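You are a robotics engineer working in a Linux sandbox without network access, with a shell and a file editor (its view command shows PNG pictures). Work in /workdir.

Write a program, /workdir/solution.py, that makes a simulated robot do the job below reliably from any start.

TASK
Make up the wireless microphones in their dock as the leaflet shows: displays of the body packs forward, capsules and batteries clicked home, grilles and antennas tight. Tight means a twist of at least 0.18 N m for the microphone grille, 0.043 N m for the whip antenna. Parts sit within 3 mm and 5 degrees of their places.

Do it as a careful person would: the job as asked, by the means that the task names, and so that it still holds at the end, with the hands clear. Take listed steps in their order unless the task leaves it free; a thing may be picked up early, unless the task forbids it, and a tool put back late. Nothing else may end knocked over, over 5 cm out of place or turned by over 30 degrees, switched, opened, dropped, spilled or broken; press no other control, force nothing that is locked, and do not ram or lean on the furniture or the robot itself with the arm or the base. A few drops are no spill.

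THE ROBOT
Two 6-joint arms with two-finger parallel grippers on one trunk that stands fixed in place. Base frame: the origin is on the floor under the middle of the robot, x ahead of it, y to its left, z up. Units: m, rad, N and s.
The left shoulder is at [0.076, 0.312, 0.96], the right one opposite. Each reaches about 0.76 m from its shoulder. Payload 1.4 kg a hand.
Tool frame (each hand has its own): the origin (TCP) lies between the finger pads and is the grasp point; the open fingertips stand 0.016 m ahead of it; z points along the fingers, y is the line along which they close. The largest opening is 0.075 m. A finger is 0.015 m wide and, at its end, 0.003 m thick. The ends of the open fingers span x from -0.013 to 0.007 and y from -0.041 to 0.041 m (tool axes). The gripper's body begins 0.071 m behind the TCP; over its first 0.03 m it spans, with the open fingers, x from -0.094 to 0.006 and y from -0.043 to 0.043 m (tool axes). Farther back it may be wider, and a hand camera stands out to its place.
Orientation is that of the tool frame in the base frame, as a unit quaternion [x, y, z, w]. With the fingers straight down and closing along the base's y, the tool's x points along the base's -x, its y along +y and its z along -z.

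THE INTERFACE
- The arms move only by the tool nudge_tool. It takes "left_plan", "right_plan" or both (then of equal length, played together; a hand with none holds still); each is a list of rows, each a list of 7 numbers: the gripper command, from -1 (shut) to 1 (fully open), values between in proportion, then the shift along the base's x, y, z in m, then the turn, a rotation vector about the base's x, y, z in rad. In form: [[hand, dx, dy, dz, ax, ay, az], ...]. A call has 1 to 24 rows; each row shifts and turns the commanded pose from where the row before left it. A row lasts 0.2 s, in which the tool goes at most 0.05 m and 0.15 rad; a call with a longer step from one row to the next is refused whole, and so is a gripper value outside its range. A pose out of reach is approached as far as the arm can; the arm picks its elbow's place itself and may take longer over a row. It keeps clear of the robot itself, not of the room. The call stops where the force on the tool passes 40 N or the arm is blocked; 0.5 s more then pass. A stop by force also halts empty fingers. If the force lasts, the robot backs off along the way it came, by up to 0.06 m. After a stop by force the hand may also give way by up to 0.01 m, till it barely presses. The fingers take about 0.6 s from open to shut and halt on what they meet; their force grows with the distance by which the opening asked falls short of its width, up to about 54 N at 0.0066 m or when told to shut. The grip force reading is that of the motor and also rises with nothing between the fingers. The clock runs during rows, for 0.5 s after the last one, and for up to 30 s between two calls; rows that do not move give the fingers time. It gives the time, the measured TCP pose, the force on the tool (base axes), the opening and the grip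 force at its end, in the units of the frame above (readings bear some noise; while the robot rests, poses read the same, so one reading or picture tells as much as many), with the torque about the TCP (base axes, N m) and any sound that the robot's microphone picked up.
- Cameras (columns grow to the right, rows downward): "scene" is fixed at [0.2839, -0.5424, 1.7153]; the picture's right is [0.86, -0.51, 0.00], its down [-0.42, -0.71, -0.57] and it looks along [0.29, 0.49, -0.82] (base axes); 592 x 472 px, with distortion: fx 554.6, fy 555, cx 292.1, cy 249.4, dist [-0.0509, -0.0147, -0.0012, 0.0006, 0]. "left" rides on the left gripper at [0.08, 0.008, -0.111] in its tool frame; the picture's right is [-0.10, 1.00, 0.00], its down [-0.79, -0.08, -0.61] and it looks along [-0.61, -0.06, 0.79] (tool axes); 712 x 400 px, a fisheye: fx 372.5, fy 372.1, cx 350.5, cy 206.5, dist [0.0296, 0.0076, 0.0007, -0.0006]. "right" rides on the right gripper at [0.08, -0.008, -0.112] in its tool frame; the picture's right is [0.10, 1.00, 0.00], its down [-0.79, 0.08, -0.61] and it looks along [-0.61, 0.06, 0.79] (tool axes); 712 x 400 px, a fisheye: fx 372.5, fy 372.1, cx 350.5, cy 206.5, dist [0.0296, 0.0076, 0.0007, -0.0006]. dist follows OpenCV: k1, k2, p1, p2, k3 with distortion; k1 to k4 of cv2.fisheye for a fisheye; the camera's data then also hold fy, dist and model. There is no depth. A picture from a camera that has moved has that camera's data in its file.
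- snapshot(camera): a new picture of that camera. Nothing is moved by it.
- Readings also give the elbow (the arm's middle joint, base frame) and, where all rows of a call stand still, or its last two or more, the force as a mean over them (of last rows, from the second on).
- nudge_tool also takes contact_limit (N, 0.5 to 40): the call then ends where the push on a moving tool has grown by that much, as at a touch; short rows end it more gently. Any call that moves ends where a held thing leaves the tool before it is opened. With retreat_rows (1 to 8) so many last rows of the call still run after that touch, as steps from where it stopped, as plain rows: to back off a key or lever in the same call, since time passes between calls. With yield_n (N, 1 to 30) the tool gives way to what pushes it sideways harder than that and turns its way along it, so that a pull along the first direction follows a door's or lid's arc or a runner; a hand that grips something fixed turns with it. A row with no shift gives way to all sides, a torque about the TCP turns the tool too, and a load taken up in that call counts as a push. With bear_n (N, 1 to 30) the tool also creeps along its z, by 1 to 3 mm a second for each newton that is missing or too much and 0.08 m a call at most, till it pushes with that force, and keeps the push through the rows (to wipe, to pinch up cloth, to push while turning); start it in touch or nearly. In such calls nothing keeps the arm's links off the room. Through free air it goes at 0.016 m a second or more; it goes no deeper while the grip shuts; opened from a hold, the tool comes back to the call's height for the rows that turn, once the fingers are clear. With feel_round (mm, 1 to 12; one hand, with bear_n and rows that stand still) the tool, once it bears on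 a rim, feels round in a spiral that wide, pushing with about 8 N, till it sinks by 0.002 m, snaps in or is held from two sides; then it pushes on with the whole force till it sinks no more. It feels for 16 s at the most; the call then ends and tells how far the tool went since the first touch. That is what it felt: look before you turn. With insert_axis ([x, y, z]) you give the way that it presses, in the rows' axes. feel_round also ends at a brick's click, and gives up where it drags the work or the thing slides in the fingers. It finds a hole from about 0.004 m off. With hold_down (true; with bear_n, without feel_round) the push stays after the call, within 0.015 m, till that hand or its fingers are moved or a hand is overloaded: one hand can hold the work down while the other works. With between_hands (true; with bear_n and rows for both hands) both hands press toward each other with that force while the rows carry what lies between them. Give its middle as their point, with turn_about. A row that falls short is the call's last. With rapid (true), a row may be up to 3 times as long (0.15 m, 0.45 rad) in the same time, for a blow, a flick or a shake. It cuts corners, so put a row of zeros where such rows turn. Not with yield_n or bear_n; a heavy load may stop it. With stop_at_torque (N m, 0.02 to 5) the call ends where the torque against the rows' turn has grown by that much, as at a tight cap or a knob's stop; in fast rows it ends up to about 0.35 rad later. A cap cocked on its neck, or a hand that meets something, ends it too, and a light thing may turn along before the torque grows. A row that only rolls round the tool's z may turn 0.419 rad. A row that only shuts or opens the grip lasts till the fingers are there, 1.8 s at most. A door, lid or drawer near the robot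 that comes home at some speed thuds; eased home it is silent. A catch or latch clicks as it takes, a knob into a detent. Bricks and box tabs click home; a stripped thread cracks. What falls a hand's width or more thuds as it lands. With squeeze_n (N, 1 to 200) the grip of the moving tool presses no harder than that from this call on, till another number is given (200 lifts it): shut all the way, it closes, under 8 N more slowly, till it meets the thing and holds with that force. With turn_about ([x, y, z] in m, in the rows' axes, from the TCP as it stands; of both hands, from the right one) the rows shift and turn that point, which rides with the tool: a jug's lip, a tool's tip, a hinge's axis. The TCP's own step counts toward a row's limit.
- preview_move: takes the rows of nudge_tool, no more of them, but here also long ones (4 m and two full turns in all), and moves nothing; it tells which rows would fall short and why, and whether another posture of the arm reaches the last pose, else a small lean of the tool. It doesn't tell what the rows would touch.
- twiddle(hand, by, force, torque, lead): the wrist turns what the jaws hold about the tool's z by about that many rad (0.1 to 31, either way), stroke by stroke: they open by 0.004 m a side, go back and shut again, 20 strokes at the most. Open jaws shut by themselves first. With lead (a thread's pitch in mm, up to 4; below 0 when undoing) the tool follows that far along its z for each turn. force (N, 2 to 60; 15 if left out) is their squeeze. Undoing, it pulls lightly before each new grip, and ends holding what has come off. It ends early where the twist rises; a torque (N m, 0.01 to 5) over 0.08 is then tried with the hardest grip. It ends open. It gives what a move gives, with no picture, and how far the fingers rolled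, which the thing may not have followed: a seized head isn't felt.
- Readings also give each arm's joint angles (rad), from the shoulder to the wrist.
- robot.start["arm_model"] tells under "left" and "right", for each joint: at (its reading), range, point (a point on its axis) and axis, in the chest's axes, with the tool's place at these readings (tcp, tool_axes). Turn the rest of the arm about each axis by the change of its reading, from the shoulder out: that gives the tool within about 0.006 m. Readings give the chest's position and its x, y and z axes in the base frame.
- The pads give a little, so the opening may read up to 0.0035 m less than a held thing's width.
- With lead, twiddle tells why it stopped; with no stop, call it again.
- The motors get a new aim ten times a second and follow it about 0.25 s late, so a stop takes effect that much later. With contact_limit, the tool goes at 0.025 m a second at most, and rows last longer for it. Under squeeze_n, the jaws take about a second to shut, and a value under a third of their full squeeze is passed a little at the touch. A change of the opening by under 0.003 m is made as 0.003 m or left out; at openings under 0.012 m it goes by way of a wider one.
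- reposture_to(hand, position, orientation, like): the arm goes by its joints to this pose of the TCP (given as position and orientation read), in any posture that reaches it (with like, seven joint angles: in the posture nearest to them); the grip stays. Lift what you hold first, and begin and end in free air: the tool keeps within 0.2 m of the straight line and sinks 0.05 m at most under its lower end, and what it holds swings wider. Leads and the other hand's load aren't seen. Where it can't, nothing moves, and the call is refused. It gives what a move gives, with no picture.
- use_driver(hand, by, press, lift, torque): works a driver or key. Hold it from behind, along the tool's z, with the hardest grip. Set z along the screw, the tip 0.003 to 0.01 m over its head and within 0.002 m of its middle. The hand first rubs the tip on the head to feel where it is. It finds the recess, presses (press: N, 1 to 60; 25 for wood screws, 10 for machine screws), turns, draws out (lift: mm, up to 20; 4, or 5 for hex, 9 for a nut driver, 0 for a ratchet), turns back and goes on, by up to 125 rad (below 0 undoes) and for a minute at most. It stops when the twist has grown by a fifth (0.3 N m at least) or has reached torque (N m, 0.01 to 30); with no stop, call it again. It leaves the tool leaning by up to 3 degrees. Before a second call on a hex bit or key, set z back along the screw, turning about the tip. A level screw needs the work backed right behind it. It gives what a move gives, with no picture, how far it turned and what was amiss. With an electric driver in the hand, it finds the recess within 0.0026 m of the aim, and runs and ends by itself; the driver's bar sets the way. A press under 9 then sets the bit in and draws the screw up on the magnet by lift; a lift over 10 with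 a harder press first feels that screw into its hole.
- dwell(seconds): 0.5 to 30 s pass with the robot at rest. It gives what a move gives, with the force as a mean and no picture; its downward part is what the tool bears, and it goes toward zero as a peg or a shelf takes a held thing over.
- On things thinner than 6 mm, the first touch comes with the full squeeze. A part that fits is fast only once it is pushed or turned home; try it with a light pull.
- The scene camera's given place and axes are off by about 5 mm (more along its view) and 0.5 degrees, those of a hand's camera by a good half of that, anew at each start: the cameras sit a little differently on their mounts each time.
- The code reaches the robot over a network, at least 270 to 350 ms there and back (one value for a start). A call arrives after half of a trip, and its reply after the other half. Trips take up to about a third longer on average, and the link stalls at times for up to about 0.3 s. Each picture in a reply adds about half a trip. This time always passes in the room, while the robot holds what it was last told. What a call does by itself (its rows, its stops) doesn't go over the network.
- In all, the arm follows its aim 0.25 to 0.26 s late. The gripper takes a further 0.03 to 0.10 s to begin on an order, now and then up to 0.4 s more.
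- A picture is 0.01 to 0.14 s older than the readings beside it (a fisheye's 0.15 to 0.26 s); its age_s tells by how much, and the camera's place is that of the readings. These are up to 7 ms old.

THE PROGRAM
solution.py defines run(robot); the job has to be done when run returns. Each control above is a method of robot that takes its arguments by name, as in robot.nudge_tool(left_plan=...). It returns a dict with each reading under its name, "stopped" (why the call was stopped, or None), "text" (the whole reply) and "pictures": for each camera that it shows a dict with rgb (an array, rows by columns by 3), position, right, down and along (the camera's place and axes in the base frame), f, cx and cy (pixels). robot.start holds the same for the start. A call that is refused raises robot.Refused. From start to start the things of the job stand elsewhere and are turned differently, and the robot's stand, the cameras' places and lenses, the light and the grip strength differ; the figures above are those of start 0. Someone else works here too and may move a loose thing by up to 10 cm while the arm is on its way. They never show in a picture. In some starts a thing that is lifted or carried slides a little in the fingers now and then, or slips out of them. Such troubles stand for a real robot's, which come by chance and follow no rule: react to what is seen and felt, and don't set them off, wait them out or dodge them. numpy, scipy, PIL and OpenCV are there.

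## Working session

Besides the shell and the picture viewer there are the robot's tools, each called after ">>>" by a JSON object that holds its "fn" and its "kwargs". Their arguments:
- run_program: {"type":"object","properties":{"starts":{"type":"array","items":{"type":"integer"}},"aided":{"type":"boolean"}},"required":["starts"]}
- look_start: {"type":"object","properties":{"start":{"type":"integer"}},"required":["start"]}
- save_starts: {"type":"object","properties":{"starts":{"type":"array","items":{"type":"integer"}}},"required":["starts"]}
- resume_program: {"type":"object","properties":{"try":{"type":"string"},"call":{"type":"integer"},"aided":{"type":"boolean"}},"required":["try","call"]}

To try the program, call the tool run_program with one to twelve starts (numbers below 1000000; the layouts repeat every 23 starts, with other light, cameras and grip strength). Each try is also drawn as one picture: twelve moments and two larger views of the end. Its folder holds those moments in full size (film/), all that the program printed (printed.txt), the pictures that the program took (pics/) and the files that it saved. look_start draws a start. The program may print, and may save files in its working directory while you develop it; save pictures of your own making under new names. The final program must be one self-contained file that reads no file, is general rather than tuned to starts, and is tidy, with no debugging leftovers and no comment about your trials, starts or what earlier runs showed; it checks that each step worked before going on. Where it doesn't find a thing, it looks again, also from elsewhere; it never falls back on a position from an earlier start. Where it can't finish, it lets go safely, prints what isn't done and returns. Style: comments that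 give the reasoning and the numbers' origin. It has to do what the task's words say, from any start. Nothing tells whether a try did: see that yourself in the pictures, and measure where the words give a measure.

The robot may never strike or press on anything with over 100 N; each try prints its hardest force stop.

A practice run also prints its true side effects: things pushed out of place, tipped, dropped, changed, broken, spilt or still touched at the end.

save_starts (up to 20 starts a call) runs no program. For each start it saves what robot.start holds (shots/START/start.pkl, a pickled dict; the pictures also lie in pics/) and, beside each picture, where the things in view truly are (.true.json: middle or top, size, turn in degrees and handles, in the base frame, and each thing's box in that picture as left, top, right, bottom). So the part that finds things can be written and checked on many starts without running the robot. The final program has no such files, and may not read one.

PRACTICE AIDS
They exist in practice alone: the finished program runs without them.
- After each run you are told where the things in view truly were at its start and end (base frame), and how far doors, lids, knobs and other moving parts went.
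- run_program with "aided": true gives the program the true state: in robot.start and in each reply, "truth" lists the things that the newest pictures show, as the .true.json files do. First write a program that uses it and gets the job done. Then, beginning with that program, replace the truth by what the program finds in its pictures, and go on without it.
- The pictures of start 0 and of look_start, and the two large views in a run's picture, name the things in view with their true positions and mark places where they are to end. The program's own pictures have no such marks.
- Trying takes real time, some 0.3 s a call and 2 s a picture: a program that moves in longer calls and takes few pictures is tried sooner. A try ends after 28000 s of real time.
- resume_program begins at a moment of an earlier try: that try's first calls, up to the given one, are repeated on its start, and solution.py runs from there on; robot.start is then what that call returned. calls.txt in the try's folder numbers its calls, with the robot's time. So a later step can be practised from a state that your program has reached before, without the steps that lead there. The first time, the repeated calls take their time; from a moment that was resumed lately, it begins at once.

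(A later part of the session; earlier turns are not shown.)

```bash
cd /workdir && sed -n 110,222p src/b_shapes.py
```

```text
        points.append(pool[0])
        pool = pool[np.linalg.norm(pool - pool[0], axis=1) > spacing(pool[0])]
    return np.array(points)


class Shape:
    """A `mottled` shape shows many other colours besides those of its solids."""

    def __init__(self, name, solids, mottled=False):
        self.name, self.solids, self.mottled = name, solids, mottled
        low = np.min([s.centre - s.half for s in solids], 0)
        high = np.max([s.centre + s.half for s in solids], 0)
        self.centre, self.size = (low + high) / 2, high - low
        self.radius = max(np.linalg.norm(s.centre - self.centre) + s.radius for s in solids)
        self.skin = skin(solids, lambda p: max(6 * MM, self.radius / 8))

    def distance(self, points):
        return np.min([s.distance(points) for s in self.solids if not s.flat], 0)


# Sizes and colours are measured from close pictures of the parts. Each part's frame has its origin in
# the middle of its foot and z up its length, as it stands when assembled.
TABLE_Z = 0.742
TABLE_COLOUR = np.array([130.0, 165.0, 139.0])
GOLD, HOLE, BLACK = (165, 140, 58), (42, 43, 45), (38, 39, 36)
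SOCKETS, POCKETS, DOCK_TOP = ((-122, 8), (-46, 8)), ((30, 8), (112, 8)), 46

# The label strip lies along the dock's -y side; its coloured squares tell the channels apart. The lit
# walls of the holes blur their rims, so these count for little.
DOCK = Shape('dock', [block(161.8, 49.6, 10, 0, DOCK_TOP, (166, 171, 175), creases=True),
                      patch((-152, 152), (-45.3, -21.5), DOCK_TOP, (75, 75, 77))]
             + [spot(16, DOCK_TOP, HOLE, at=at, trust=0.2) for at in SOCKETS]
             + [patch((x - 33.5, x + 33.5), (y - 12.5, y + 16.4), DOCK_TOP, HOLE, trust=0.2) for x, y in POCKETS]
             + [patch((x + 9.2, x + 21.5), (-40.5, -26.3), DOCK_TOP + 0.1, colour)
                for x, colour in ((-122, (195, 72, 67)), (-46, (70, 118, 195)), (112, (212, 197, 169)))])
HOLDER = Shape('holder', [block(84.3, 28.2, 4, 0, 15.7, (208, 208, 203), creases=True)], mottled=True)
HANDLE = Shape('handle', [lathe([(14.3, 0), (14.9, 0.6), (17.1, 135)], (70, 73, 73)),
                          lathe([(12.5, 135), (12.5, 154), (11, 156)], (155, 160, 155)), tube(4.6, 156, 163, GOLD)])
RED_RING = Shape('red ring', [tube(17.7, 0, 11.8, (205, 75, 62)), spot(13.5, 11.8, (90, 80, 62), trust=0.5, vague=True)])
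BLUE_RING = Shape('blue ring', [tube(17.7, 0, 11.8, (68, 118, 200)), spot(13.5, 11.8, (58, 85, 95), trust=0.5, vague=True)])
CAPSULE = Shape('capsule', [lathe([(9.6, 0), (10.3, 0.7), (10.3, 7.8)], (50, 53, 49)),
                            lathe([(10.2, 7.8), (10.2, 24.3), (8.9, 26)], GOLD), spot(8.4, 26, (125, 130, 110), trust=0.5, vague=True)])
GRILLE = Shape('grille', [lathe([(17.5, 13), (20.6, 17), (23, 23), (23.6, 31), (23.1, 39), (21, 46), (15.3, 52), (4, 56)],
                                (62, 65, 69), rounding=(7, 16)), tube(17.3, 0, 13, (82, 102, 87), trust=0.3, vague=True)])
ANTENNA = Shape('antenna', [lathe([(6.55, 8), (6.55, 35), (2.7, 44)], BLACK, tapered=True),
                            tube(2, 44, 84, BLACK, vague=True), tube(2.8, 84, 90, BLACK, vague=True),
                            tube(6.4, 0, 8, (140, 155, 148), trust=0.4, vague=True)])
BATTERY = Shape('battery', [block(18.1, 7.1, 2, 0, 48.4, (215, 215, 211)), block(18.1, 7.1, 2, 48.4, 61.6, (230, 108, 70))])


def body_pack(name, colour):
    """The display is on the -y face and the belt clip on the +y face."""
    return Shape(name, [block(32, 11.9, 4.3, 0, 81.1, colour), tube(2.8, 81.1, 88.3, GOLD, at=(22, 0)),
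                        patch((-27, 9.4), (-7.2, 7.2), 81.1, np.multiply(colour, 0.4)),
                        brick((-21.3, 21.3), (-12, -11.9), (56.7, 74.2), (122, 138, 108), flat=True),
                        brick((-11.1, 11.1), (11.9, 15.7), (2, 68), (110, 132, 116), trust=0.5, vague=True)])


BLACK_PACK, BEIGE_PACK = body_pack('black pack', (50, 56, 52)), body_pack('beige pack', (192, 174, 128))

# The gripper, in the tool frame. A finger's y counts from its pad.
HAND_COLOUR = (38, 38, 38)


def finger(sign):
    def section(z, back, inner, outer):
        return [(x, sign * y, z) for x in (6.5, back) for y in (inner, outer)]
    tip, kink = section(16.5, -3.5, 0, 2.5), section(-8, -22.5, 1, 8)
    root = section(-49, -54, 4.4, 25) + section(-60, -62, 4.8, 25)
    slide = brick((-94, 5), (0, sign * 25), (-72, -60), HAND_COLOUR, trust=0)
    return Shape('finger', [Solid(tip + kink, HAND_COLOUR), Solid(kink + root, HAND_COLOUR, trust=0), slide])


FINGERS = [finger(-1), finger(1)]
PALM = Shape('palm', [brick((-94, 6), (-45, 45), (-101, -60), HAND_COLOUR, trust=0)])
FINGER_SKINS = [skin(f.solids, lambda p: 4 * MM + 0.14 * np.linalg.norm(p)) for f in FINGERS]
PALM_SKIN = skin(PALM.solids, lambda p: 18 * MM)


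def lying(height_mm, rise=0.0, spin=0.0):
    """A part on its side with its top along x and its axis so high at its foot."""
    return shift(0, 0, height_mm * MM) @ rot_y(np.pi / 2 - rise) @ rot_z(spin)


def upside_down(shape):
    return shift(0, 0, shape.size[2]) @ rot_x(np.pi)


# How each part may safely be put down (the handle's taper lifts its top a little), and how else it may
# come to lie when it falls.
UPRIGHT = np.eye(4)
RESTS = {HANDLE: [lying(15, 2 / 135)], CAPSULE: [lying(10), UPRIGHT], ANTENNA: [lying(6.4)],
         BATTERY: [lying(7, 0, np.pi / 2)]}
FALLEN_PACK = [lying(12, 0, np.pi / 2), lying(15.7, 0, -np.pi / 2), lying(32), lying(32, 0, np.pi)]
FALLS = {CAPSULE: [upside_down(CAPSULE)], GRILLE: [lying(17, 0.2)], BLACK_PACK: FALLEN_PACK, BEIGE_PACK: FALLEN_PACK,
         BATTERY: [UPRIGHT, upside_down(BATTERY), lying(18.1)]}
HOLLOW = (DOCK, RED_RING, BLUE_RING)
ROUND = (HANDLE, RED_RING, BLUE_RING, CAPSULE, GRILLE, ANTENNA)
ANTENNA_HOLES = shift(np.array([-62, -22, 22, 62]) * MM, 0, 4 * MM)  # in the holder, whichever way round it is


def same_pose(shape, A, B, within):
    """Whether two poses of a shape are about the same, but for its symmetry."""
    across = angle_between(A[:3, 0], B[:3, 0])
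    across = 0 if shape in ROUND else min(across, np.pi - across) if shape in (BATTERY, HOLDER) else across
    return (np.linalg.norm(place(A, shape.centre) - place(B, shape.centre)) < within
            and max(across, angle_between(A[:3, 2], B[:3, 2])) < 25 * DEG)


def resting(shape, rest, xy, heading):
    """The pose of a part that rests in this way with its middle over a point of the table."""
    middle, xy = place(rest, shape.centre), np.asarray(xy)
    return shift(xy[..., 0], xy[..., 1], TABLE_Z) @ rot_z(heading) @ shift(-middle[0], -middle[1], 0) @ rest
```

```bash
cd /workdir && export OPENBLAS_NUM_THREADS=1 PYTHONPATH=$PYTHONPATH:dev && sed -n 1,108p src/b_shapes.py | grep -n "def distance" -A8; cat src/d_arm.py
```

```text
54:    def distance(self, points):
55-        """Signed distance to the solid's bounding box, rounded in plan and all over; if `tapered`, to its faces too."""
56-        in_plan, all_over = self.rounding
57-        d = np.abs(points - self.centre) - self.half + all_over
58-        x, y = d[..., 0] + in_plan, d[..., 1] + in_plan
59-        r = np.hypot(np.maximum(x, 0), np.maximum(y, 0)) + np.minimum(np.maximum(x, y), 0) - in_plan
60-        z = d[..., 2]
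61-        boxed = np.hypot(np.maximum(r, 0), np.maximum(z, 0)) + np.minimum(np.maximum(r, z), 0) - all_over
62-        return np.maximum(boxed, (points @ self.normals.T - self.offsets).max(-1)) if self.tapered else boxed


# ----------------------------------------------------------------------------
# An arm: where it truly is, and how to bring it to a true pose
# ----------------------------------------------------------------------------
WIDEST = 0.075
STIFFNESS = np.array([80.0, 80.0, 80.0, 10.0, 10.0, 10.0])  # N m / rad
HAND_MASS_AT = np.array([-0.04, 0.0, -0.11])
PLAY = spread_of(0.5, 0.1)  # what the arm's error model leaves unexplained
# Postures of the left arm; the right one's are their mirror images. At home it is out of the scene
# camera's sight and above the leaflet; from the overviews its camera covers its half of the table.
HOME = np.array([0.8, -0.2, 1.7, 1.3, 0.0, 0.0])
OVERVIEWS = np.array([[-0.6, 0.2, 1.6, 1.2, 0.8, 1.6], [-0.4, -0.2, 1.8, 1.2, 0.2, 1.8],
                      [-0.7, 0.0, 1.55, 1.3, 0.0, 0.0], [0.3, 0.4, 1.1, 1.3, 0.4, 1.8]])
MIRROR = {'left': np.ones(6), 'right': np.array([-1, 1, 1, 1, -1, -1])}


class Trouble(Exception):
    """A step didn't go as planned; look again and start it anew."""


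def levers(side, q, at=HAND_MASS_AT):
    """The torque on each joint per newton that bears down at a point of the tool."""
    shoulder, elbow, pitch, wrist, tool = arm_frames(side, q)
    point = tool[..., :3, :3] @ at + tool[..., :3, 3]
    joints = ((shoulder, 1, 1), (elbow, 1, 1), (pitch, 1, 1), (wrist, 0, -1), (wrist, 2, 1))
    torques = [sign * np.sum(f[..., :3, axis] * np.cross(UP, point - f[..., :3, 3]), -1) for f, axis, sign in joints]
    return np.stack([0 * torques[0]] + torques, -1)


class Lag:
    """How far each joint comes to rest from its command (rad), learnt from every free move.

    Weight that the motors don't allow for pulls it one way; friction, which grows with the load on the
    joint, holds it back either way. The first guesses come from moving each joint to and fro.
    """
    PASSING = np.array([1.0, 2.5, 2.5, 2.5, 1.5, 1.5]) * MM
    SCATTER = np.array([1.0, 2.5, 2.5, 3.0, 2.0, 2.0]) * MM  # joints stick and slip

    def __init__(self, side):
        self.side, self.estimate = side, Estimate()
        add = lambda spread, mean=0: self.estimate.add(np.array(spread) * MM, np.array(mean) * MM)
        self.fixed, self.droop = add([1, 5, 6, 4, 2, 1], [0, -5, 2, -1, 0, 0]), add([0, 15, 20, 40, 40, 40])
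        self.rub = add([1, 2, 2, 2, 1.2, 1.2], [3.5, 6, 4, 4, 4, 4.5])
        self.rub_loaded = add([0, 5, 6, 15, 15, 10], [0, 18, 6, 20, 10, 0])
        self.passing, self.weight = self.estimate.add(self.PASSING), add([0])
        self.drift = self.estimate.add(spread_of(2, 0.3))

    def rates(self, q, lean):
        H, lever = np.zeros((6, len(self.estimate.x))), levers(self.side, q)
        H[:, self.fixed] = H[:, self.passing] = np.eye(6)
        H[:, self.droop], H[:, self.rub], H[:, self.rub_loaded] = np.diag(lever), np.diag(lean), np.diag(lean * abs(lever))
        H[:, self.weight] = (jacobian(self.side, q)[2] / STIFFNESS)[:, None]
        return H

    def at(self, q, lean):
        return self.rates(q, lean) @ self.estimate.x

    def learn(self, q, lean, lag, travelled):
        """The robot's aim slowly drifts from the sum of all rows, which looks like lag too. Gives the new drift."""
        H = self.rates(q, lean)
        H[:, self.drift], self.estimate.x[self.drift] = np.linalg.pinv(jacobian(self.side, q), 0.005), 0
        self.estimate.fade(self.passing, np.exp(-0.1 - travelled / 0.3), self.PASSING)
        self.estimate.loosen(self.drift, spread_of(0.15, 0.025) * np.sqrt(0.1 + travelled))
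        self.estimate.observe(H, lag, self.SCATTER)
        return self.estimate.x[self.drift]

    def carry(self, newtons):
        self.estimate.reset(self.weight, [0.4 * newtons], newtons)


class Arm:
    """Also a frame of the estimate: the tool as it truly lies.

    The readings come from the motors. Against pictures, the true tool follows from them to about half a
    millimetre with a shifted and tilted base, an offset and some backlash in each joint, and a sag
    that grows with the torque on it. The means and spreads below are those found so; the filter
    learns the rest from each picture.
    """

    shape = None

    def __init__(self, robot, side, estimate):
        self.robot, self.side, self.estimate = robot, side, estimate
        self.base = Frame(estimate, None, shift(BASE[side]) @ rot_y(-0.015), spread_of((10, 6, 5), (0.3, 0.4, 0.4)))
        self.offset = estimate.add(np.array([10, 10, 10, 45, 40, 35]) * MM)
        self.backlash = estimate.add(np.full(6, 0.6 * MM), np.array([-2.1, -0.4, 0, 0, -1.0, -0.8]) * MM)
        self.sag = estimate.add(np.array([0, 8, 15, 25, 30, 5]) * MM, np.array([0, 23, 0, 60, 105, 0]) * MM)
        self.tip = estimate.add(spread_of(1.0, 0.2))
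        self.play = estimate.add(PLAY)
        self.lean, self.lag = np.zeros(6), Lag(side)
        self.grip, self.load, self.q, self.partner, self.heard = 1.0, None, None, None, ''
        self.take(robot.start)
        self.home, self.goal, self.command = HOME * MIRROR[side], self.q, self.q
        self.aim, self.aim_unsure = self.read, False
        self.reserve = 0.0  # room that the robot has been found to want round itself beyond the usual
        self.lens = robot.start['pictures'][side]
        self.mount = inverse(self.read) @ camera_pose(self.lens)
        self.camera = Frame(estimate, self, self.mount, spread_of(2.5, 0.35))

    def take(self, reply):
        """Note the readings of a reply."""
        side = self.side
        angles, mirror = reply[side + '_joint angles'], 1 if side == 'left' else -1
        self.angles = np.array([-mirror * angles[0], angles[1], angles[3], angles[4],
                                mirror * (angles[5] - np.pi / 2), -mirror * angles[6]])
        self.width = reply[side + '_width']
        self.force = np.array(reply[side + '_contact_force'])
        self.torque = np.array(reply[side + '_wrist_torque'])
        self.set_read(pose(Rotation.from_quat(reply[side + '_orientation']).as_matrix(), reply[side + '_position']))

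    def set_read(self, read):
        """Joint angles from both kinds of reading: the pose alone fixes a stretched elbow poorly."""
        J = jacobian(self.side, self.angles)
        weight = np.array([1 / 0.1] * 3 + [1 / 0.5] * 3) ** 2
        miss = gap(read, tool_at(self.side, self.angles))
        q = self.angles + np.linalg.solve(J.T @ (J * weight[:, None]) + np.eye(6) / 2.0 ** 2, J.T @ (weight * miss))
        if self.q is not None:
            self.estimate.fade(self.play, np.exp(-np.linalg.norm(q - self.q) / 0.4), PLAY)
        self.read, self.q = read, q

    def bend(self, q):
        x = self.estimate.x
        return x[self.offset] + x[self.backlash] * self.lean + x[self.sag] * levers(self.side, q)

    def ends(self):
        x = self.estimate.x
        return self.base.T @ shift(-BASE[self.side]), small_move(x[self.tip] + x[self.play])

    def tool(self, q):
        """The true tool pose at these joint readings."""
        return self.frames(q)[-1]

    def joints(self, T):
        """The joint readings at which the tool truly has this pose."""
        base, tip = self.ends()
        q = joints_for(self.side, inverse(base) @ T @ inverse(tip))
        stretched = q[..., 2] < ELBOW_BEND
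        q = q - self.bend(q)
        q[..., 2] -= stretched
        return q

    @property
    def T(self):
        return self.tool(self.q)

    @property
    def parked(self):
        return np.abs(self.goal - self.home).max() < 0.1

    def rates(self):
        T = self.T
        J = adjoint(np.eye(3), T[:3, 3]) @ jacobian(self.side, self.q)
        A = self.base.rates()
        A[:, self.offset], A[:, self.backlash], A[:, self.sag] = J, J * self.lean, J * levers(self.side, self.q)
        A[:, self.tip] = A[:, self.play] = adjoint(T[:3, :3], T[:3, 3])
        return A

    def row_to(self, command):
        """Rows that bring the robot's aim to these joint angles."""
        self.command = np.clip(command, JOINT_LOW + 0.004, JOINT_HIGH - 0.004)
        target = tool_at(self.side, self.command)
        step, self.aim = gap(target, self.aim), target
        parts = int(max(np.linalg.norm(step[:3]) / 0.049, np.linalg.norm(step[3:]) / 0.149)) + 1
        return [[self.grip, *(step / parts)]] * parts

    def jacobian_at(self, point, q=None):
        """How a point that rides with the tool shifts for each joint."""
        q = self.q if q is None else q
        J = jacobian(self.side, q)
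        return J[:3] + np.cross(J[3:].T, point - self.tool(q)[:3, 3]).T

    def rows(self, path, speed=1.0, push=None):
        """Rows that lead the joints along a path, each commanded ahead by its friction lag.

        `push` is (force, point) or one such for each waypoint: the joints are commanded so far beyond
        the path that their springs add up to just that force there, without a sideways share.
        """
        if joint_room(np.asarray(path)).min() < -0.02:
            raise Trouble('a pose is out of reach of the %s arm' % self.side)
        rows, at, turned_at = [], self.q, self.q.copy()
        threshold = np.array([1.0, 2.0, 3.0, 3.0, 2.0, 3.0]) * MM
        pushes = push if isinstance(push, list) else [push] * len(path)
        for q, push in zip(path, pushes):
            step = gap(tool_at(self.side, q), tool_at(self.side, at))
            count = max(np.linalg.norm(step[:3]) / 0.04, np.linalg.norm(step[3:]) / 0.12, np.abs(q - at).max() / 0.12)
            for k in np.linspace(0, 1, int(count / speed) + 2)[1:]:
                now = at + k * (q - at)
                flip = (np.abs(now - turned_at) > threshold) & (np.sign(now - turned_at) != self.lean)
                self.lean = np.where(flip, np.sign(now - turned_at), self.lean)
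                turned_at = np.where((now - turned_at) * self.lean > 0, now, turned_at)
                spring = 0 if push is None else push[0] @ self.jacobian_at(push[1], now) / STIFFNESS
                rows += self.row_to(now + self.lag.at(now, self.lean) + spring)
            at = q
        self.goal = at
        return rows

    def lose_aim(self):
        """The robot has changed its aim by itself. Take it to be what would hold the arm where it is."""
        self.goal, self.command = self.q, self.q + self.lag.at(self.q, self.lean)
        self.aim, self.aim_unsure = tool_at(self.side, self.command), True
        self.lag.estimate.reset(self.lag.drift, spread_of(2, 0.3))

    def take_back(self, rows):
        """These last rows are not going to be played."""
        for row in reversed(rows):
            self.aim = moved(self.aim, -np.array(row[1:]))
        self.goal, self.command = self.q, joints_for(self.side, self.aim)

    def play_rows(self, rows, **options):
        """The robot cuts short a row that would take it too near itself, and the rows after it then go astray.
        So longer moves are previewed, and any shortfall ends a move."""
        for first in range(0, len(rows), 24):
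            name, last = self.side + '_plan', first + 24
            try:
                warning = self.robot.preview_move(**{name: rows[first:last]})['text'] if len(rows) > 3 else ''
                if '(row 1:' in warning and first == 0:
                    last = 3  # it is too near already, and has to get away
                elif 'short by' in warning:
                    self.take_back(rows[first:])
                    self.reserve += 5 * MM
                    raise Trouble('the %s arm would come too near the robot itself' % self.side)
                reply = self.robot.nudge_tool(**{name: rows[first:last]}, **options)
            except self.robot.Refused as refusal:
                self.take_back(rows[first:])
                raise Trouble('the %s arm refused a move: %s' % (self.side, refusal)) from refusal
            self.take(reply)
            self.partner.take(reply)
            self.heard += reply.get('heard') or ''
            if reply['stopped'] or 'short by' in warning + reply['text']:
                self.lose_aim()
                raise Trouble('the %s arm was stopped: %s' % (self.side, reply['stopped'] or 'it fell short'))

    def follow(self, path, speed=1.0, push=None, free=True, rest=0):
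        """Go along a path of joint readings. After a move in free air, learn from where it ended."""
        start = self.q
        self.play_rows(self.rows(path, speed, push) + [[self.grip] + [0.0] * 6] * rest)
        if not free:
            return
        surprise = gap(self.aim, tool_at(self.side, self.q + self.lag.at(self.q, self.lean)))
        if self.aim_unsure:
            self.lose_aim()
            self.aim_unsure = False
        elif np.linalg.norm(surprise[:3]) > (0.028 if self.load else 0.018) or np.linalg.norm(surprise[3:]) > 0.07:
            # Friction, and a load's unknown weight, explain a third of that at most: the arm has met something.
            print('   [%d] surprise' % self.robot.n, surprise * 1e3, 'q', self.q * 100, 'F', self.force)  # DEV
            self.goal, self.aim_unsure = self.q, True
            raise Trouble('the %s arm did not get where it was sent' % self.side)
        else:
            drift = self.lag.learn(self.q, self.lean, self.command - self.q, np.linalg.norm(self.q - start))
            self.aim = moved(self.aim, -drift)
            self.command = self.command - np.linalg.pinv(jacobian(self.side, self.command), 0.005) @ drift

    def stiffness_at(self, point):
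        """How many newtons it takes to raise a point of the tool by a metre."""
        return 1 / np.sum(self.jacobian_at(point)[2] ** 2 / STIFFNESS)

    def allow_for_strain(self):
        """Under a light push, the links bend by a millimetre or two more than the motors read."""
        self.estimate.loosen(self.play, spread_of(1.0, 0.3))

    def trim(self, change):
        """Move only some joints. The others' commands stay, so friction holds them just where they are."""
        lean, self.lean = self.lean, np.where(change != 0, np.sign(change), self.lean)
        slack = self.lag.at(self.q, self.lean) - self.lag.at(self.q, lean)
        half = self.row_to(self.command + slack)
        self.play_rows(half + self.row_to(self.command + change))
        self.goal = self.q

    def line(self, T, start=None):
        """Joint readings along a straight line of the tool to a true pose."""
        start = self.tool(self.goal) if start is None else start
        step = gap(T, start)
        count = int(max(np.linalg.norm(step[:3]) / 0.012, np.linalg.norm(step[3:]) / 0.06)) + 1
        return self.joints(np.array([moved(start, step * k / count) for k in range(1, count + 1)]))

    def go(self, T, speed=0.4, within=None, point=(0, 0, 0)):
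        """Go straight to a true pose; then correct till a point of the tool is `within` that of its place."""
        self.follow(self.line(T), speed)
        for _ in range(4 if within else 0):
            miss = place(T, point) - place(self.T, point)
            if max(np.hypot(*miss[:2]), abs(miss[2])) < within and np.abs(gap(T, self.T)[3:]).max() < DEG:
                break
            self.follow([self.joints(T)])

    def open_to(self, width):
        self.grip = float(np.clip(2 * width / WIDEST - 1, -1, 1))
        self.play_rows([[self.grip] + [0.0] * 6])

    def shut(self, squeeze):
        self.grip = -1.0
        self.play_rows([[self.grip] + [0.0] * 6] * 3, squeeze_n=squeeze)

    def frames(self, q, as_read=False):
        """Shoulder, elbow, pitch joint, wrist and tool as they truly lie, or as the robot itself takes them to."""
        if as_read:
            return arm_frames(self.side, q)
        base, tip = self.ends()
        *links, tool = (base @ f for f in arm_frames(self.side, q + self.bend(q)))
        return *links, tool @ tip

    def bodies(self, T=None, width=None):
        """The hand's shapes with their poses, as it is now or for another tool pose and opening."""
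        T, width = self.T if T is None else T, self.width if width is None else width
        return [(PALM, T)] + [(shape, T @ shift(0, sign * width / 2, 0)) for shape, sign in zip(FINGERS, (-1, 1))]

    def balls(self, frames=None):
        """Centres and radii of balls that enclose the camera, its strut, the gripper's motor, the wrist's and the links.

        Their sizes are fitted to the places at which previews say that the arms would meet.
        """
        shoulder, elbow, pitch, wrist, tool = frames or self.frames(self.q)
        camera = self.mount[:3, 3]
        groups = [(tool, 0.022, [camera - 0.009 * self.mount[:3, 2]]),
                  (tool, 0.012, [(x, camera[1], -0.112) for x in (0.02, 0.04, 0.06)]),
                  (tool, 0.034, [(-0.044, 0, z) for z in (-0.115, -0.15)]),
                  (wrist, 0.036, [(x, 0, 0) for x in (0, -0.036, -0.073)]),
                  (pitch, 0.036, [(0, 0, 0.037)]), (pitch, 0.052, [(0, 0, 0)]),
                  (elbow, 0.058, [(-0.035 * (1 - k), 0, k * FOREARM) for k in np.arange(6) / 6]),
                  (shoulder, 0.068, [(0, 0, k * UPPER_ARM) for k in np.arange(4) / 4])]
        return (np.concatenate([place(frame, centres) for frame, _, centres in groups], -2),
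                np.array([radius for _, radius, centres in groups for _ in centres]))
```

```bash
cd /workdir && export OPENBLAS_NUM_THREADS=1 PYTHONPATH=$PYTHONPATH:dev && sed -n 63,100p src/b_shapes.py; cat dev/ed.py; python3 - <<'E'
from ed import *
edit('src/b_shapes.py',("HOLLOW = (DOCK, RED_RING, BLUE_RING)\n",""))
edit('src/h_making_way.py',
("SKEWS, SKEW_GAP =","HOLLOWS = {DOCK: [brick((x - 33.5, x + 33.5), (y - 12.5, y + 16.4), (10, 99), HOLE) for x, y in POCKETS],\n           **dict.fromkeys((RED_RING, BLUE_RING), [tube(13.5, -99, 99, HOLE)])}\nSKEWS, SKEW_GAP ="),
("""        world, found = self.world, []
        top = place(thing.T, thing.shape.skin)[:, 2].max()
        hitches = place(thing.T, [(*xy, 0) for xy in POCKETS]) if thing.shape is DOCK else [thing.middle]
        beyonds = np.array([0, 7]) if thing.shape in HOLLOW else np.arange(15, 70, 6)
""","""        world, found, hollows = self.world, [], HOLLOWS.get(thing.shape, [])
        top = place(thing.T, thing.shape.skin)[:, 2].max()
        hitches = place(thing.T, [solid.centre for solid in hollows or [thing.shape]])
        beyonds = np.array([0, 7]) if hollows else np.arange(15, 70, 6)

        def room(arm, q):
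            points, thick = world.skin(arm, arm.frames(q), 0)
            points = place(inverse(thing.T), points)
            own = np.max([thing.shape.distance(points)] + [-hollow.distance(points) for hollow in hollows], 0) - thick
            return np.minimum(own.min(1), world.room(arm, q, 0, instead={thing: None}, low=True, partner=(arm.partner.home, WIDEST)))

"""),
("cost[usable[world.room(arm, q[usable], 0, low=True, partner=(arm.partner.home, WIDEST)) < 0]] = NO","cost[usable[room(arm, q[usable]) < 0]] = NO"),
("thing.shape in HOLLOW or","thing.shape in HOLLOWS or"))
E
dev/build.sh dev/full.py; python3 dev/t40.py 4 9 d | tail -22;  python3 dev/t40.py 10 9 d | tail -22; python3 dev/t40.py 20 13 | tail -8
```

```text
def loop(half_x, half_y, corner, z, at=(0, 0), steps=6):
    a = (np.arange(4 * steps) + 0.5) * np.pi / (2 * steps)
    r = corner / np.sqrt(np.cos(np.pi / (4 * steps)))  # the polygon straddles the true arc
    return np.c_[at[0] + np.sign(np.cos(a)) * (half_x - corner) + r * np.cos(a),
                 at[1] + np.sign(np.sin(a)) * (half_y - corner) + r * np.sin(a), np.full(4 * steps, z)]


def lathe(profile, colour, at=(0, 0), **options):
    options.setdefault('rounding', (max(r for r, _ in profile), 0))
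    return Solid(np.vstack([loop(r, r, r, z, at) for r, z in profile]), colour, **options)


def tube(radius, z0, z1, colour, **options):
    return lathe([(radius, z0), (radius, z1)], colour, **options)


def block(half_x, half_y, corner, z0, z1, colour, **options):
    corners = [loop(half_x, half_y, corner, z, steps=3) for z in (z0, z1)]
    return Solid(np.vstack(corners), colour, (corner, 0), **options)


def brick(xs, ys, zs, colour, **options):
    return Solid([(x, y, z) for x in xs for y in ys for z in zs], colour, **options)


def spot(radius, z, colour, **options):
    return tube(radius, z - 0.05, z + 0.05, colour, flat=True, **options)


def patch(xs, ys, z, colour, **options):
    return brick(xs, ys, (z - 0.05, z + 0.05), colour, flat=True, **options)


def skin(solids, spacing):
    """Points spread over the solids; `spacing` gives their distance at each place."""
    rng = np.random.default_rng(0)
def edit(p,*pairs):
    p=p if p.startswith('/') else '/workdir/'+p
    s=open(p).read()
    for a,b in pairs:
        assert s.count(a)==1,(s.count(a),a)
        s=s.replace(a,b)
    open(p,'w').write(s)
def between(p,a,b,new):
    p=p if p.startswith('/') else '/workdir/'+p
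    s=open(p).read(); i=s.index(a); j=s.index(b,i) if b else len(s)
    open(p,'w').write(s[:i]+new+s[j:])
holder [ 499. -137.  750.] -107 True
black pack [ 395. -283.  786.] -140 True
grille [516. 292. 927.] 9 False
battery [ 354. -109.  749.] -76 True
battery [ 493. -317.  749.] -38 True
antenna [ 505. -116.  791.] -107 True
antenna [517. -77. 791.] -107 True
14
left tilt 15 [  6.  65.  50.  55.  -5. -64.] [  7.  -2. -23.] [590. 305. 796.]
left tilt 30 [  9.  62.  60.  41. -21. -15.] [  0.   0. -23.] [590. 305. 796.]
left tilt 30 [  2.  67.  50.  38.  10. -76.] [  0.   0. -23.] [672. 318. 796.]
left tilt 30 [ 0. 68. 49. 39. -9. 77.] [  0.   0. -23.] [672. 318. 796.]
left tilt 30 [  5.  64.  52.  54. -26.  63.] [  0.   0. -23.] [590. 305. 796.]
left tilt 15 [ -0.  74.  30.  68.  10. -39.] [  0.   0. -23.] [590. 305. 796.]
left tilt 15 [-4. 73. 33. 64.  7. 37.] [  7.   2. -23.] [590. 305. 796.]
left tilt 30 [ -1.  70.  44.  47.  21. -97.] [  0.   0. -23.] [672. 318. 796.]
left tilt 30 [  3.  70.  43.  48. -19.  99.] [  0.   0. -23.] [672. 318. 796.]
left tilt 30 [-4. 65. 56. 34.  3. 87.] [  0.   0. -17.] [672. 318. 796.]
left tilt 45 [-13.  70.  47.  51.  43.  -6.] [  0.   0. -17.] [590. 305. 796.]
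left tilt 15 [  4.  65.  48.  56.  -0. -55.] [  7.   0. -12.] [590. 305. 796.]
left tilt 62 [ 13.  83.  27.  43. -56.  56.] [  4.  -6. -14.] [672. 318. 796.]
left tilt 62 [-11.  84.  25.  45.  58. -54.] [  3.   6. -14.] [672. 318. 796.]
blue ring [617. -11. 893.] -78 False
capsule [601.  64. 920.] -78 False
beige pack [ 502. -133.  786.] -88 True
grille [601.  64. 927.] -78 False
grille [617. -11. 927.] -78 False
capsule [617. -11. 920.] -78 False
red ring [601.  64. 893.] -78 False
antenna [ 405. -391.  791.] 90 True
antenna [ 405. -351.  791.] 90 True
12
right tilt 30 [12. 70. 42. 38.  2.  0.] [  0.   0. -23.] [ 651. -165.  796.]
right tilt 30 [11. 63. 57. 30. -8. 77.] [  7.  -1. -23.] [ 651. -165.  796.]
right tilt 30 [15. 63. 60. 26.  4. 86.] [  7.   2. -23.] [634. -85. 796.]
right tilt 30 [ 14.  64.  56.  31.  11. -76.] [  6.   4. -23.] [ 651. -165.  796.]
right tilt 30 [19. 65. 53. 32. -8. 77.] [  7.   0. -23.] [634. -85. 796.]
right tilt 30 [ 14.  63.  57.  36. -18.  98.] [  0.   0. -23.] [ 651. -165.  796.]
right tilt 30 [ 11.  64.  55.  38.  21. -97.] [  0.   0. -23.] [ 651. -165.  796.]
right tilt 30 [ 22.  65.  52.  38. -18.  98.] [  0.   0. -23.] [634. -85. 796.]
right tilt 30 [13. 72. 41. 39. 15. 66.] [  5.   5. -23.] [634. -85. 796.]
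right tilt 45 [ 15.  57.  75.  13.  32. -95.] [  0.   0. -17.] [634. -85. 796.]
left tilt 62 [-38.  71.  55.  -7.  21. -14.] [  7.  -2. -14.] [634. -85. 796.]
right tilt 50 [ 22.  80.  25.  51. -44.  60.] [  5.  -5. -17.] [ 651. -165.  796.]
antenna [660.  13. 879.] -58 False
antenna [616.  82. 879.] -58 False
5
right tilt 50 [   3.   85.   36.   13.   16. -104.] [42. 17. -2.] [ 739. -277.  749.]
right tilt 50 [  1.  84.  37.  13. -14. 101.] [ 43. -14.   1.] [ 739. -277.  749.]
right tilt 56 [-3. 88. 35.  3.  5. 86.] [51.  2.  1.] [ 739. -277.  749.]
right tilt 59 [ -2.  87.  33.  13.  38. -87.] [33. 30.  1.] [ 739. -277.  749.]
right tilt 59 [  5.  89.  28.  15. -35.  85.] [ 40. -31.   3.] [ 739. -277.  749.]
```

```bash
cd /workdir && export OPENBLAS_NUM_THREADS=1 PYTHONPATH=$PYTHONPATH:dev && time W=1300 timeout 560 dev/dryall.sh 4 10 20 15 2>&1 | tail -30
```

```text
L10 cpu 83 t 2080 looks 207:   relocate beige pack {}
L15 cpu 80 t 233 looks 50: CH2 blue ring: no grasp brings it to its place | CRASH ^^^^^^^^^^^^^^^^^^^^^^^^^^^^^^
L20 cpu 46 t 311 looks 55: CRASH ^^^^^^^^^^^^^^^^^^^^^^^^^^^^^^
ValueError: matmul: Input operand 1 has a mismatch in its core dimension 0, with gufunc signature (n?,k),(k,m?)->(n?,m?) (size 2 is different from 3)
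ValueError: matmul: Input operand 1 has a mismatch in its core dimension 0, with gufunc signature (n?,k),(k,m?)->(n?,m?) (size 2 is different from 3)
ValueError: matmul: Input operand 1 has a mismatch in its core dimension 0, with gufunc signature (n?,k),(k,m?)->(n?,m?) (size 2 is different from 3)
  File "/tmp/all.py", line 92, in inside
  File "/tmp/all.py", line 92, in inside
  File "/tmp/all.py", line 92, in inside
  File "/tmp/all.py", line 2758, in plan_drag
  File "/tmp/all.py", line 2758, in plan_drag
  File "/tmp/all.py", line 2758, in plan_drag
  File "/tmp/all.py", line 2774, in drag
  File "/tmp/all.py", line 2774, in drag
  File "/tmp/all.py", line 2774, in drag
    if room.min() < min(room[0] - MM, 0.008) or not inside(table, place(poses[-1:], thing.shape.centre)[:, :2], 0.05).all():
    if room.min() < min(room[0] - MM, 0.008) or not inside(table, place(poses[-1:], thing.shape.centre)[:, :2], 0.05).all():
    if room.min() < min(room[0] - MM, 0.008) or not inside(table, place(poses[-1:], thing.shape.centre)[:, :2], 0.05).all():
    plan = self.plan_drag(thing, outlook, lengths)
    plan = self.plan_drag(thing, outlook, lengths)
    plan = self.plan_drag(thing, outlook, lengths)
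    return (xy @ sides[:, :2].T + sides[:, 2]).max(-1) < -margin
    return (xy @ sides[:, :2].T + sides[:, 2]).max(-1) < -margin
    return (xy @ sides[:, :2].T + sides[:, 2]).max(-1) < -margin
            ~~~^~~~~~~~~~~~~~~~
            ~~~^~~~~~~~~~~~~~~~
            ~~~^~~~~~~~~~~~~~~~
                                                    ~~~~~~^^^^^^^^^^^^^^^^^^^^^^^^^^^^^^^^^^^^^^^^^^^^^^^^^^^^^^^^^^^
                                                    ~~~~~~^^^^^^^^^^^^^^^^^^^^^^^^^^^^^^^^^^^^^^^^^^^^^^^^^^^^^^^^^^^
                                                    ~~~~~~^^^^^^^^^^^^^^^^^^^^^^^^^^^^^^^^^^^^^^^^^^^^^^^^^^^^^^^^^^^
real	2m45.197s
user	4m7.580s
sys	0m3.089s
```

```bash
cd /workdir && export OPENBLAS_NUM_THREADS=1 PYTHONPATH=$PYTHONPATH:dev && python3 - <<'E'
from ed import *
edit('src/h_making_way.py',
("not inside(table, place(poses[-1:], thing.shape.centre)[:, :2], 0.05).all():","not inside(table, place(poses[-1], thing.shape.centre)[:2], 0.05):"),
("""        return any(self.relocate(thing, [T for T in world.places(thing) if np.linalg.norm(T[:3, 3] - thing.middle) > 0.1])
                   or self.drag(thing, lambda: grasp_cost(thing), (0.08, 0.14, 0.2, 0.26)) for thing in things if thing.loose)
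""","""        return any(self.relocate(thing, [T for T in world.places(thing) if np.linalg.norm(T[:3, 3] - thing.middle) > 0.1])
                   or self.drag(thing, partial(grasp_cost, thing), PART_PULLS)
                   or self.drag(seat.base.root, partial(drag_cost, thing), DOCK_PULLS) for thing in things if thing.loose)
"""),
("""        for thing in things:
            for part in self.blockers""","""        def drag_cost(thing):
            return min(grasp_cost(thing), 5 + self.plan_drag(thing, partial(grasp_cost, thing), PART_PULLS[:2])[0])

        for thing in things:
            for part in self.blockers"""),
('''"""The best (arm, tool pose, pull, the thing's last pose) of the shortest that make `outlook()` finite, or None."""''',
 '''"""The best (outlook, arm, tool pose, pull, the thing's last pose) among the shortest pulls that make `outlook()` finite."""'''),
("""                return best[1:]
        return None
""","""                break
        return best
"""),
("""        plan = self.plan_drag(thing, outlook, lengths)
        if plan is None:
            return False
""","""        cost, *plan = self.plan_drag(thing, outlook, lengths)
        if cost == NO:
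            return False
"""),
("SKEWS, SKEW_GAP =","PART_PULLS, DOCK_PULLS = (0.08, 0.14, 0.2, 0.26), (0.04, 0.07, 0.1, 0.14)\nSKEWS, SKEW_GAP ="),
("            print('  drag', thing.name, len(hooks)","            hooks and print('  drag', thing.name, len(hooks)"))
edit('src/i_job.py',("lambda: self.outlook(seats), (0.04, 0.07, 0.1, 0.14))","partial(self.outlook, seats), DOCK_PULLS)"))
edit('src/a_geometry.py',("from functools import cache, cached_property\nfrom contextlib import contextmanager\n","from contextlib import contextmanager\nfrom functools import cache, cached_property, partial\n"))
E
sed -i 's/traceback.format_exc()\[-700:\])/" ; ".join(l.strip() for l in traceback.format_exc().splitlines() if "^^" not in l)[-500:])/' dev/dry.py
dev/build.sh dev/full.py; time W=1300 timeout 560 dev/dryall.sh 4 2 20 15 2>&1 | tail -30
```

```text
real	9m20.007s
user	0m0.007s
sys	0m0.007s
```

```bash
cd /workdir && pkill -f dev/dry.py; export OPENBLAS_NUM_THREADS=1 PYTHONPATH=$PYTHONPATH:dev; (timeout 200 python3 -u dev/dry.py -v -s9 4 > /tmp/d4.txt 2>&1 &) ; timeout 200 python3 -u dev/dry.py -v -s3 2 > /tmp/d2.txt 2>&1; head -40 /tmp/d4.txt | cut -c1-250; echo; grep -v "^ inf\|^  inf" /tmp/d2.txt | head -40 | cut -c1-250
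```

```text
== CH3 black pack  t=0
  drag dock 14 0.04 [inf inf inf inf inf inf inf inf inf inf inf inf inf inf inf inf inf inf inf inf inf inf inf inf inf inf inf inf inf inf inf inf inf inf]
  drag dock 14 0.07 [inf inf inf inf inf inf inf inf inf inf inf inf inf inf inf inf inf inf inf inf inf inf inf inf inf inf inf]
  drag dock 14 0.1 [inf inf inf inf inf inf inf inf inf inf inf inf inf inf inf inf inf inf inf inf inf inf inf inf inf inf]
  drag dock 14 0.14 [inf inf inf inf 3.7 inf 2.3 inf 2.1 2.  2.2 1.4 1.5 1.8 1.9 inf 2.2 inf 1.9 inf 1.9 inf inf]
  drag left tilt 30 roll -15 [590.5 305.4 773.2] [-140.    0.    0.] [-138.4   -2.7    0.     0.    -0.    99.4] -
HIT dock -4 at 1/2 in go<drag<bring_within_reach<take_up
   dragged [ 0.  -1.7 -0.2 -0.6  0.8 -2.8]
   now [ 0.  0.  0. -0. -0.  0.] -
  legs [('right', 0, 10, 0.5, 1.8), ('left', -45, 0, 2.4, 1.7)]
   weight black pack [0.8]
  legs [('left', -45, 0, 1.2, 1.7)]
   weight black pack [0.8]
== CH4 beige pack  t=164
  legs [('left', 35, 6, 1.1, 2.1)]
   weight beige pack [0.8]
== CH3 antenna  t=239
  legs [('left', 35, 5, 0.7, 1.3)]
   weight antenna [0.3]
   strokes left tilt 0 cost 2.7 [330. 430. 330.]
== CH4 antenna  t=528
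  legs [('left', 50, 5, 0.5, 1.3)]
   weight antenna [0.3]
   strokes left tilt 20 cost 2.5 [ 20. 120.  70.]
== CH3 battery  t=819
  legs [('right', -90, 2, 0.5, 1.7), ('right', 90, 11, 1.7, 2.8)]
   weight battery [0.3]
  legs [('right', 90, 11, 0.5, 2.8)]
   weight battery [0.3]
   press with left tilt -15 cost 1.5
== CH4 battery  t=959

== CH1 red ring  t=0
  drag red ring 1 0.08 [inf inf]
  drag red ring 1 0.14 [inf]
  drag red ring 1 0.08 [inf inf]
  drag red ring 1 0.14 [inf]
  drag dock 22 0.04 [inf inf inf inf inf inf inf inf inf inf inf inf inf inf inf inf inf inf inf inf inf inf inf inf inf inf inf inf inf inf inf inf inf inf inf inf]
  drag dock 22 0.07 [inf inf inf inf inf inf inf inf inf inf inf]
  drag dock 22 0.1 [inf inf inf inf inf]
  drag red ring 1 0.08 [1.2 1.1 1.1]
  drag red ring 2 0.08 [1.1 1.1 1.1 1.2 1.5 inf inf]
  drag red ring 2 0.08 [1.3 1.1 1.1 1.1 1.2 1.5 inf inf]
  drag dock 22 0.14 [6.1 6.1 6.1]
  drag left tilt 30 roll 68 [613.2  30.3 773.1] [  0. 140.   0.] [ -2.  139.2   0.   -0.   -0.   68.8] -
HIT dock -3 at 1/2 in go<drag<<genexpr><make_way
   dragged [-0.6 -2.1 -0.2  1.7 -0.  -3.7]
   now [-0.  0. -0. -0.  0. -0.] -
  drag red ring 2 0.08 [1.3 1.1 1.1 1.1 1.2 1.5 inf inf]
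  drag right tilt 59 roll -69 [729.1  17.1 747.8] [-77.3 -20.7   0. ] [-77.3 -20.7   0.    0.   -0.   -0.1] -
   dragged [-0.3  0.2 -0.5 -0.2  0.4  2.3]
   now [ 0. -0.  0. -0.  0. -0.] -
  legs [('left', 50, 2, 2.5, 1.2)]
   weight red ring [0.3]
== CH2 blue ring  t=158
  legs [('left', 50, 2, 1.0, 1.2)]
   weight blue ring [0.3]
== CH1 capsule  t=215
  legs [('left', 80, 2, 0.5, 1.7)]
   weight capsule [0.3]
== CH2 capsule  t=289
  legs [('left', 75, 2, 0.4, 1.5)]
   weight capsule [0.3]
== CH1 grille  t=362
  legs [('left', 45, 0, 0.4, 1.0)]
   weight grille [0.3]
   strokes left tilt 45 cost 2.3 [310. 410. 360.]
== CH2 grille  t=659
  legs [('left', 45, 0, 0.3, 1.0)]
   weight grille [0.3]
   strokes left tilt 35 cost 2.5 [300. 400. 355.]
== CH3 black pack  t=946
```

```bash
cd /workdir && export OPENBLAS_NUM_THREADS=1 PYTHONPATH=$PYTHONPATH:dev; tail -5 /tmp/d4.txt | cut -c1-200; tail -2 /tmp/d2.txt | cut -c1-200; (timeout 250 python3 -u dev/dry.py -v -s3 15 > /tmp/d15.txt 2>&1 &) ; timeout 250 python3 -u dev/dry.py -v -s5 20 > /tmp/d20.txt 2>&1; for f in 15 20; do grep -v "weight\|strokes" /tmp/d$f.txt | sed 's/\(inf \)\{3,\}/inf.. /g' | head -40 | cut -c1-200; echo; done
```

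```text
  legs [('right', 90, 11, 0.5, 2.8)]
   weight battery [0.3]
   press with left tilt -15 cost 1.5
== CH4 battery  t=959
  relocate battery {} 1.7175068699409772
   press with left tilt 45 cost 1.0
L2 cpu 69 t 2060 looks 192: 
== CH1 red ring  t=0
  legs [('left', 50, 2, 1.0, 1.3)]
== CH2 blue ring  t=47
  drag dock 26 0.04 [inf.. inf]
  drag dock 26 0.07 [inf.. inf]
  drag dock 26 0.1 [inf.. inf]
  drag dock 26 0.14 [inf]
CH2 blue ring: no grasp brings it to its place
== CH2 blue ring  t=57
  drag dock 26 0.04 [inf.. inf]

== CH1 capsule  t=0
  legs [('left', 90, 2, 0.7, 2.2)]
== CH2 capsule  t=72
  drag capsule 3 0.08 []
  drag capsule 3 0.14 []
  drag capsule 3 0.2 []
  drag capsule 3 0.26 []
  drag capsule 3 0.08 []
  drag capsule 3 0.14 []
  drag capsule 3 0.08 []
  drag capsule 3 0.14 []
  drag capsule 3 0.08 []
  drag capsule 3 0.14 []
  drag capsule 3 0.08 []
  drag capsule 3 0.14 []
  drag capsule 3 0.08 []
  drag capsule 3 0.14 []
  drag capsule 3 0.08 []
  drag capsule 3 0.14 []
  drag capsule 3 0.08 []
  drag capsule 3 0.14 []
  drag capsule 3 0.08 []
  drag capsule 3 0.14 []
  drag capsule 3 0.08 []
  drag capsule 3 0.14 []
  drag capsule 3 0.08 []
  drag capsule 3 0.14 []
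  drag capsule 3 0.08 []
  drag capsule 3 0.14 []
  drag capsule 3 0.08 []
  drag capsule 3 0.14 []
  drag capsule 3 0.08 []
  drag capsule 3 0.14 []
  drag capsule 3 0.08 []
  drag capsule 3 0.14 []
  drag capsule 3 0.08 []
  drag capsule 3 0.14 []
  drag capsule 3 0.08 []
  drag capsule 3 0.14 []
  drag capsule 3 0.08 []
```

```bash
cd /workdir && pkill -f dev/dry.py; export OPENBLAS_NUM_THREADS=1 PYTHONPATH=$PYTHONPATH:dev; timeout 300 python3 dev/gap.py 15 20 3 11 0 4 | cut -c1-700; grep -n "^TRUNK" -B3 -A4 src/*.py; ls shots/20 shots/20/pics
```

```text
L15 dock | [ 439. -155.] | -146 | CH2 blue ring at [ 210. -268.  748.] r153: 1089 reach, room -15 right tilt 30 stop 0 black pack | CH2 capsule at [206. -61. 752.] r280: 440 reach, room -13 left tilt 30 stop 0 self | CH2 grille at [ 203. -423.  770.] r189: 516 reach, room -1 right tilt 45 stop 0 holder
L20 dock | [581. 122.] | -58 | CH2 capsule at [182.  93. 755.] r240: 4803 reach, room -6 right tilt 45 stop 0 table | CH4 battery at [ 739. -277.  749.] r679: 36 reach, room -99 right tilt 65 stop 0 table
L3 dock | [642. 120.] | 86 | CH2 capsule at [ 637. -119.  752.] r605: 21 reach, room -18 right tilt 45 stop 0 beige pack
L4 dock | [562. 291.] | 9 | SEAT CH3 black pack: 24 reach, room -24 left tilt 20 stop 0 grille | SEAT CH4 beige pack: 20 reach, room -24 left tilt 45 stop 1 grille | SEAT CH3 battery: 24 reach, room -11 left tilt 20 stop 0 grille | SEAT CH4 battery: 20 reach, room -30 left tilt 70 stop 2 handle
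src/e_sight.py-4-# What lies where, as seen
src/e_sight.py-5-# ----------------------------------------------------------------------------
src/e_sight.py-6-# The robot's shelf, column, mast and turntables, measured in the scene pictures.
src/e_sight.py:7:TRUNK = Shape('trunk', [brick((-80, 160), (-470, 470), (850, 900), HAND_COLOUR), tube(90, 0, 860, HAND_COLOUR),
src/e_sight.py-8-                        tube(35, 900, 1500, HAND_COLOUR, at=(-20, 0))]
src/e_sight.py-9-              + [tube(40, 900, 1000, HAND_COLOUR, at=base[:2] / MM) for base in BASE.values()])
src/e_sight.py-10-# The leaflet is an A3 card that leans back by 28 degrees over a flat foot; its face looks along -y.
src/e_sight.py-11-PAPER = (200, 197, 188)
shots/20:
pics
start.pkl

shots/20/pics:
000_left.json
000_left.png
000_left.true.json
000_right.json
000_right.png
000_right.true.json
000_scene.json
000_scene.png
000_scene.true.json
```

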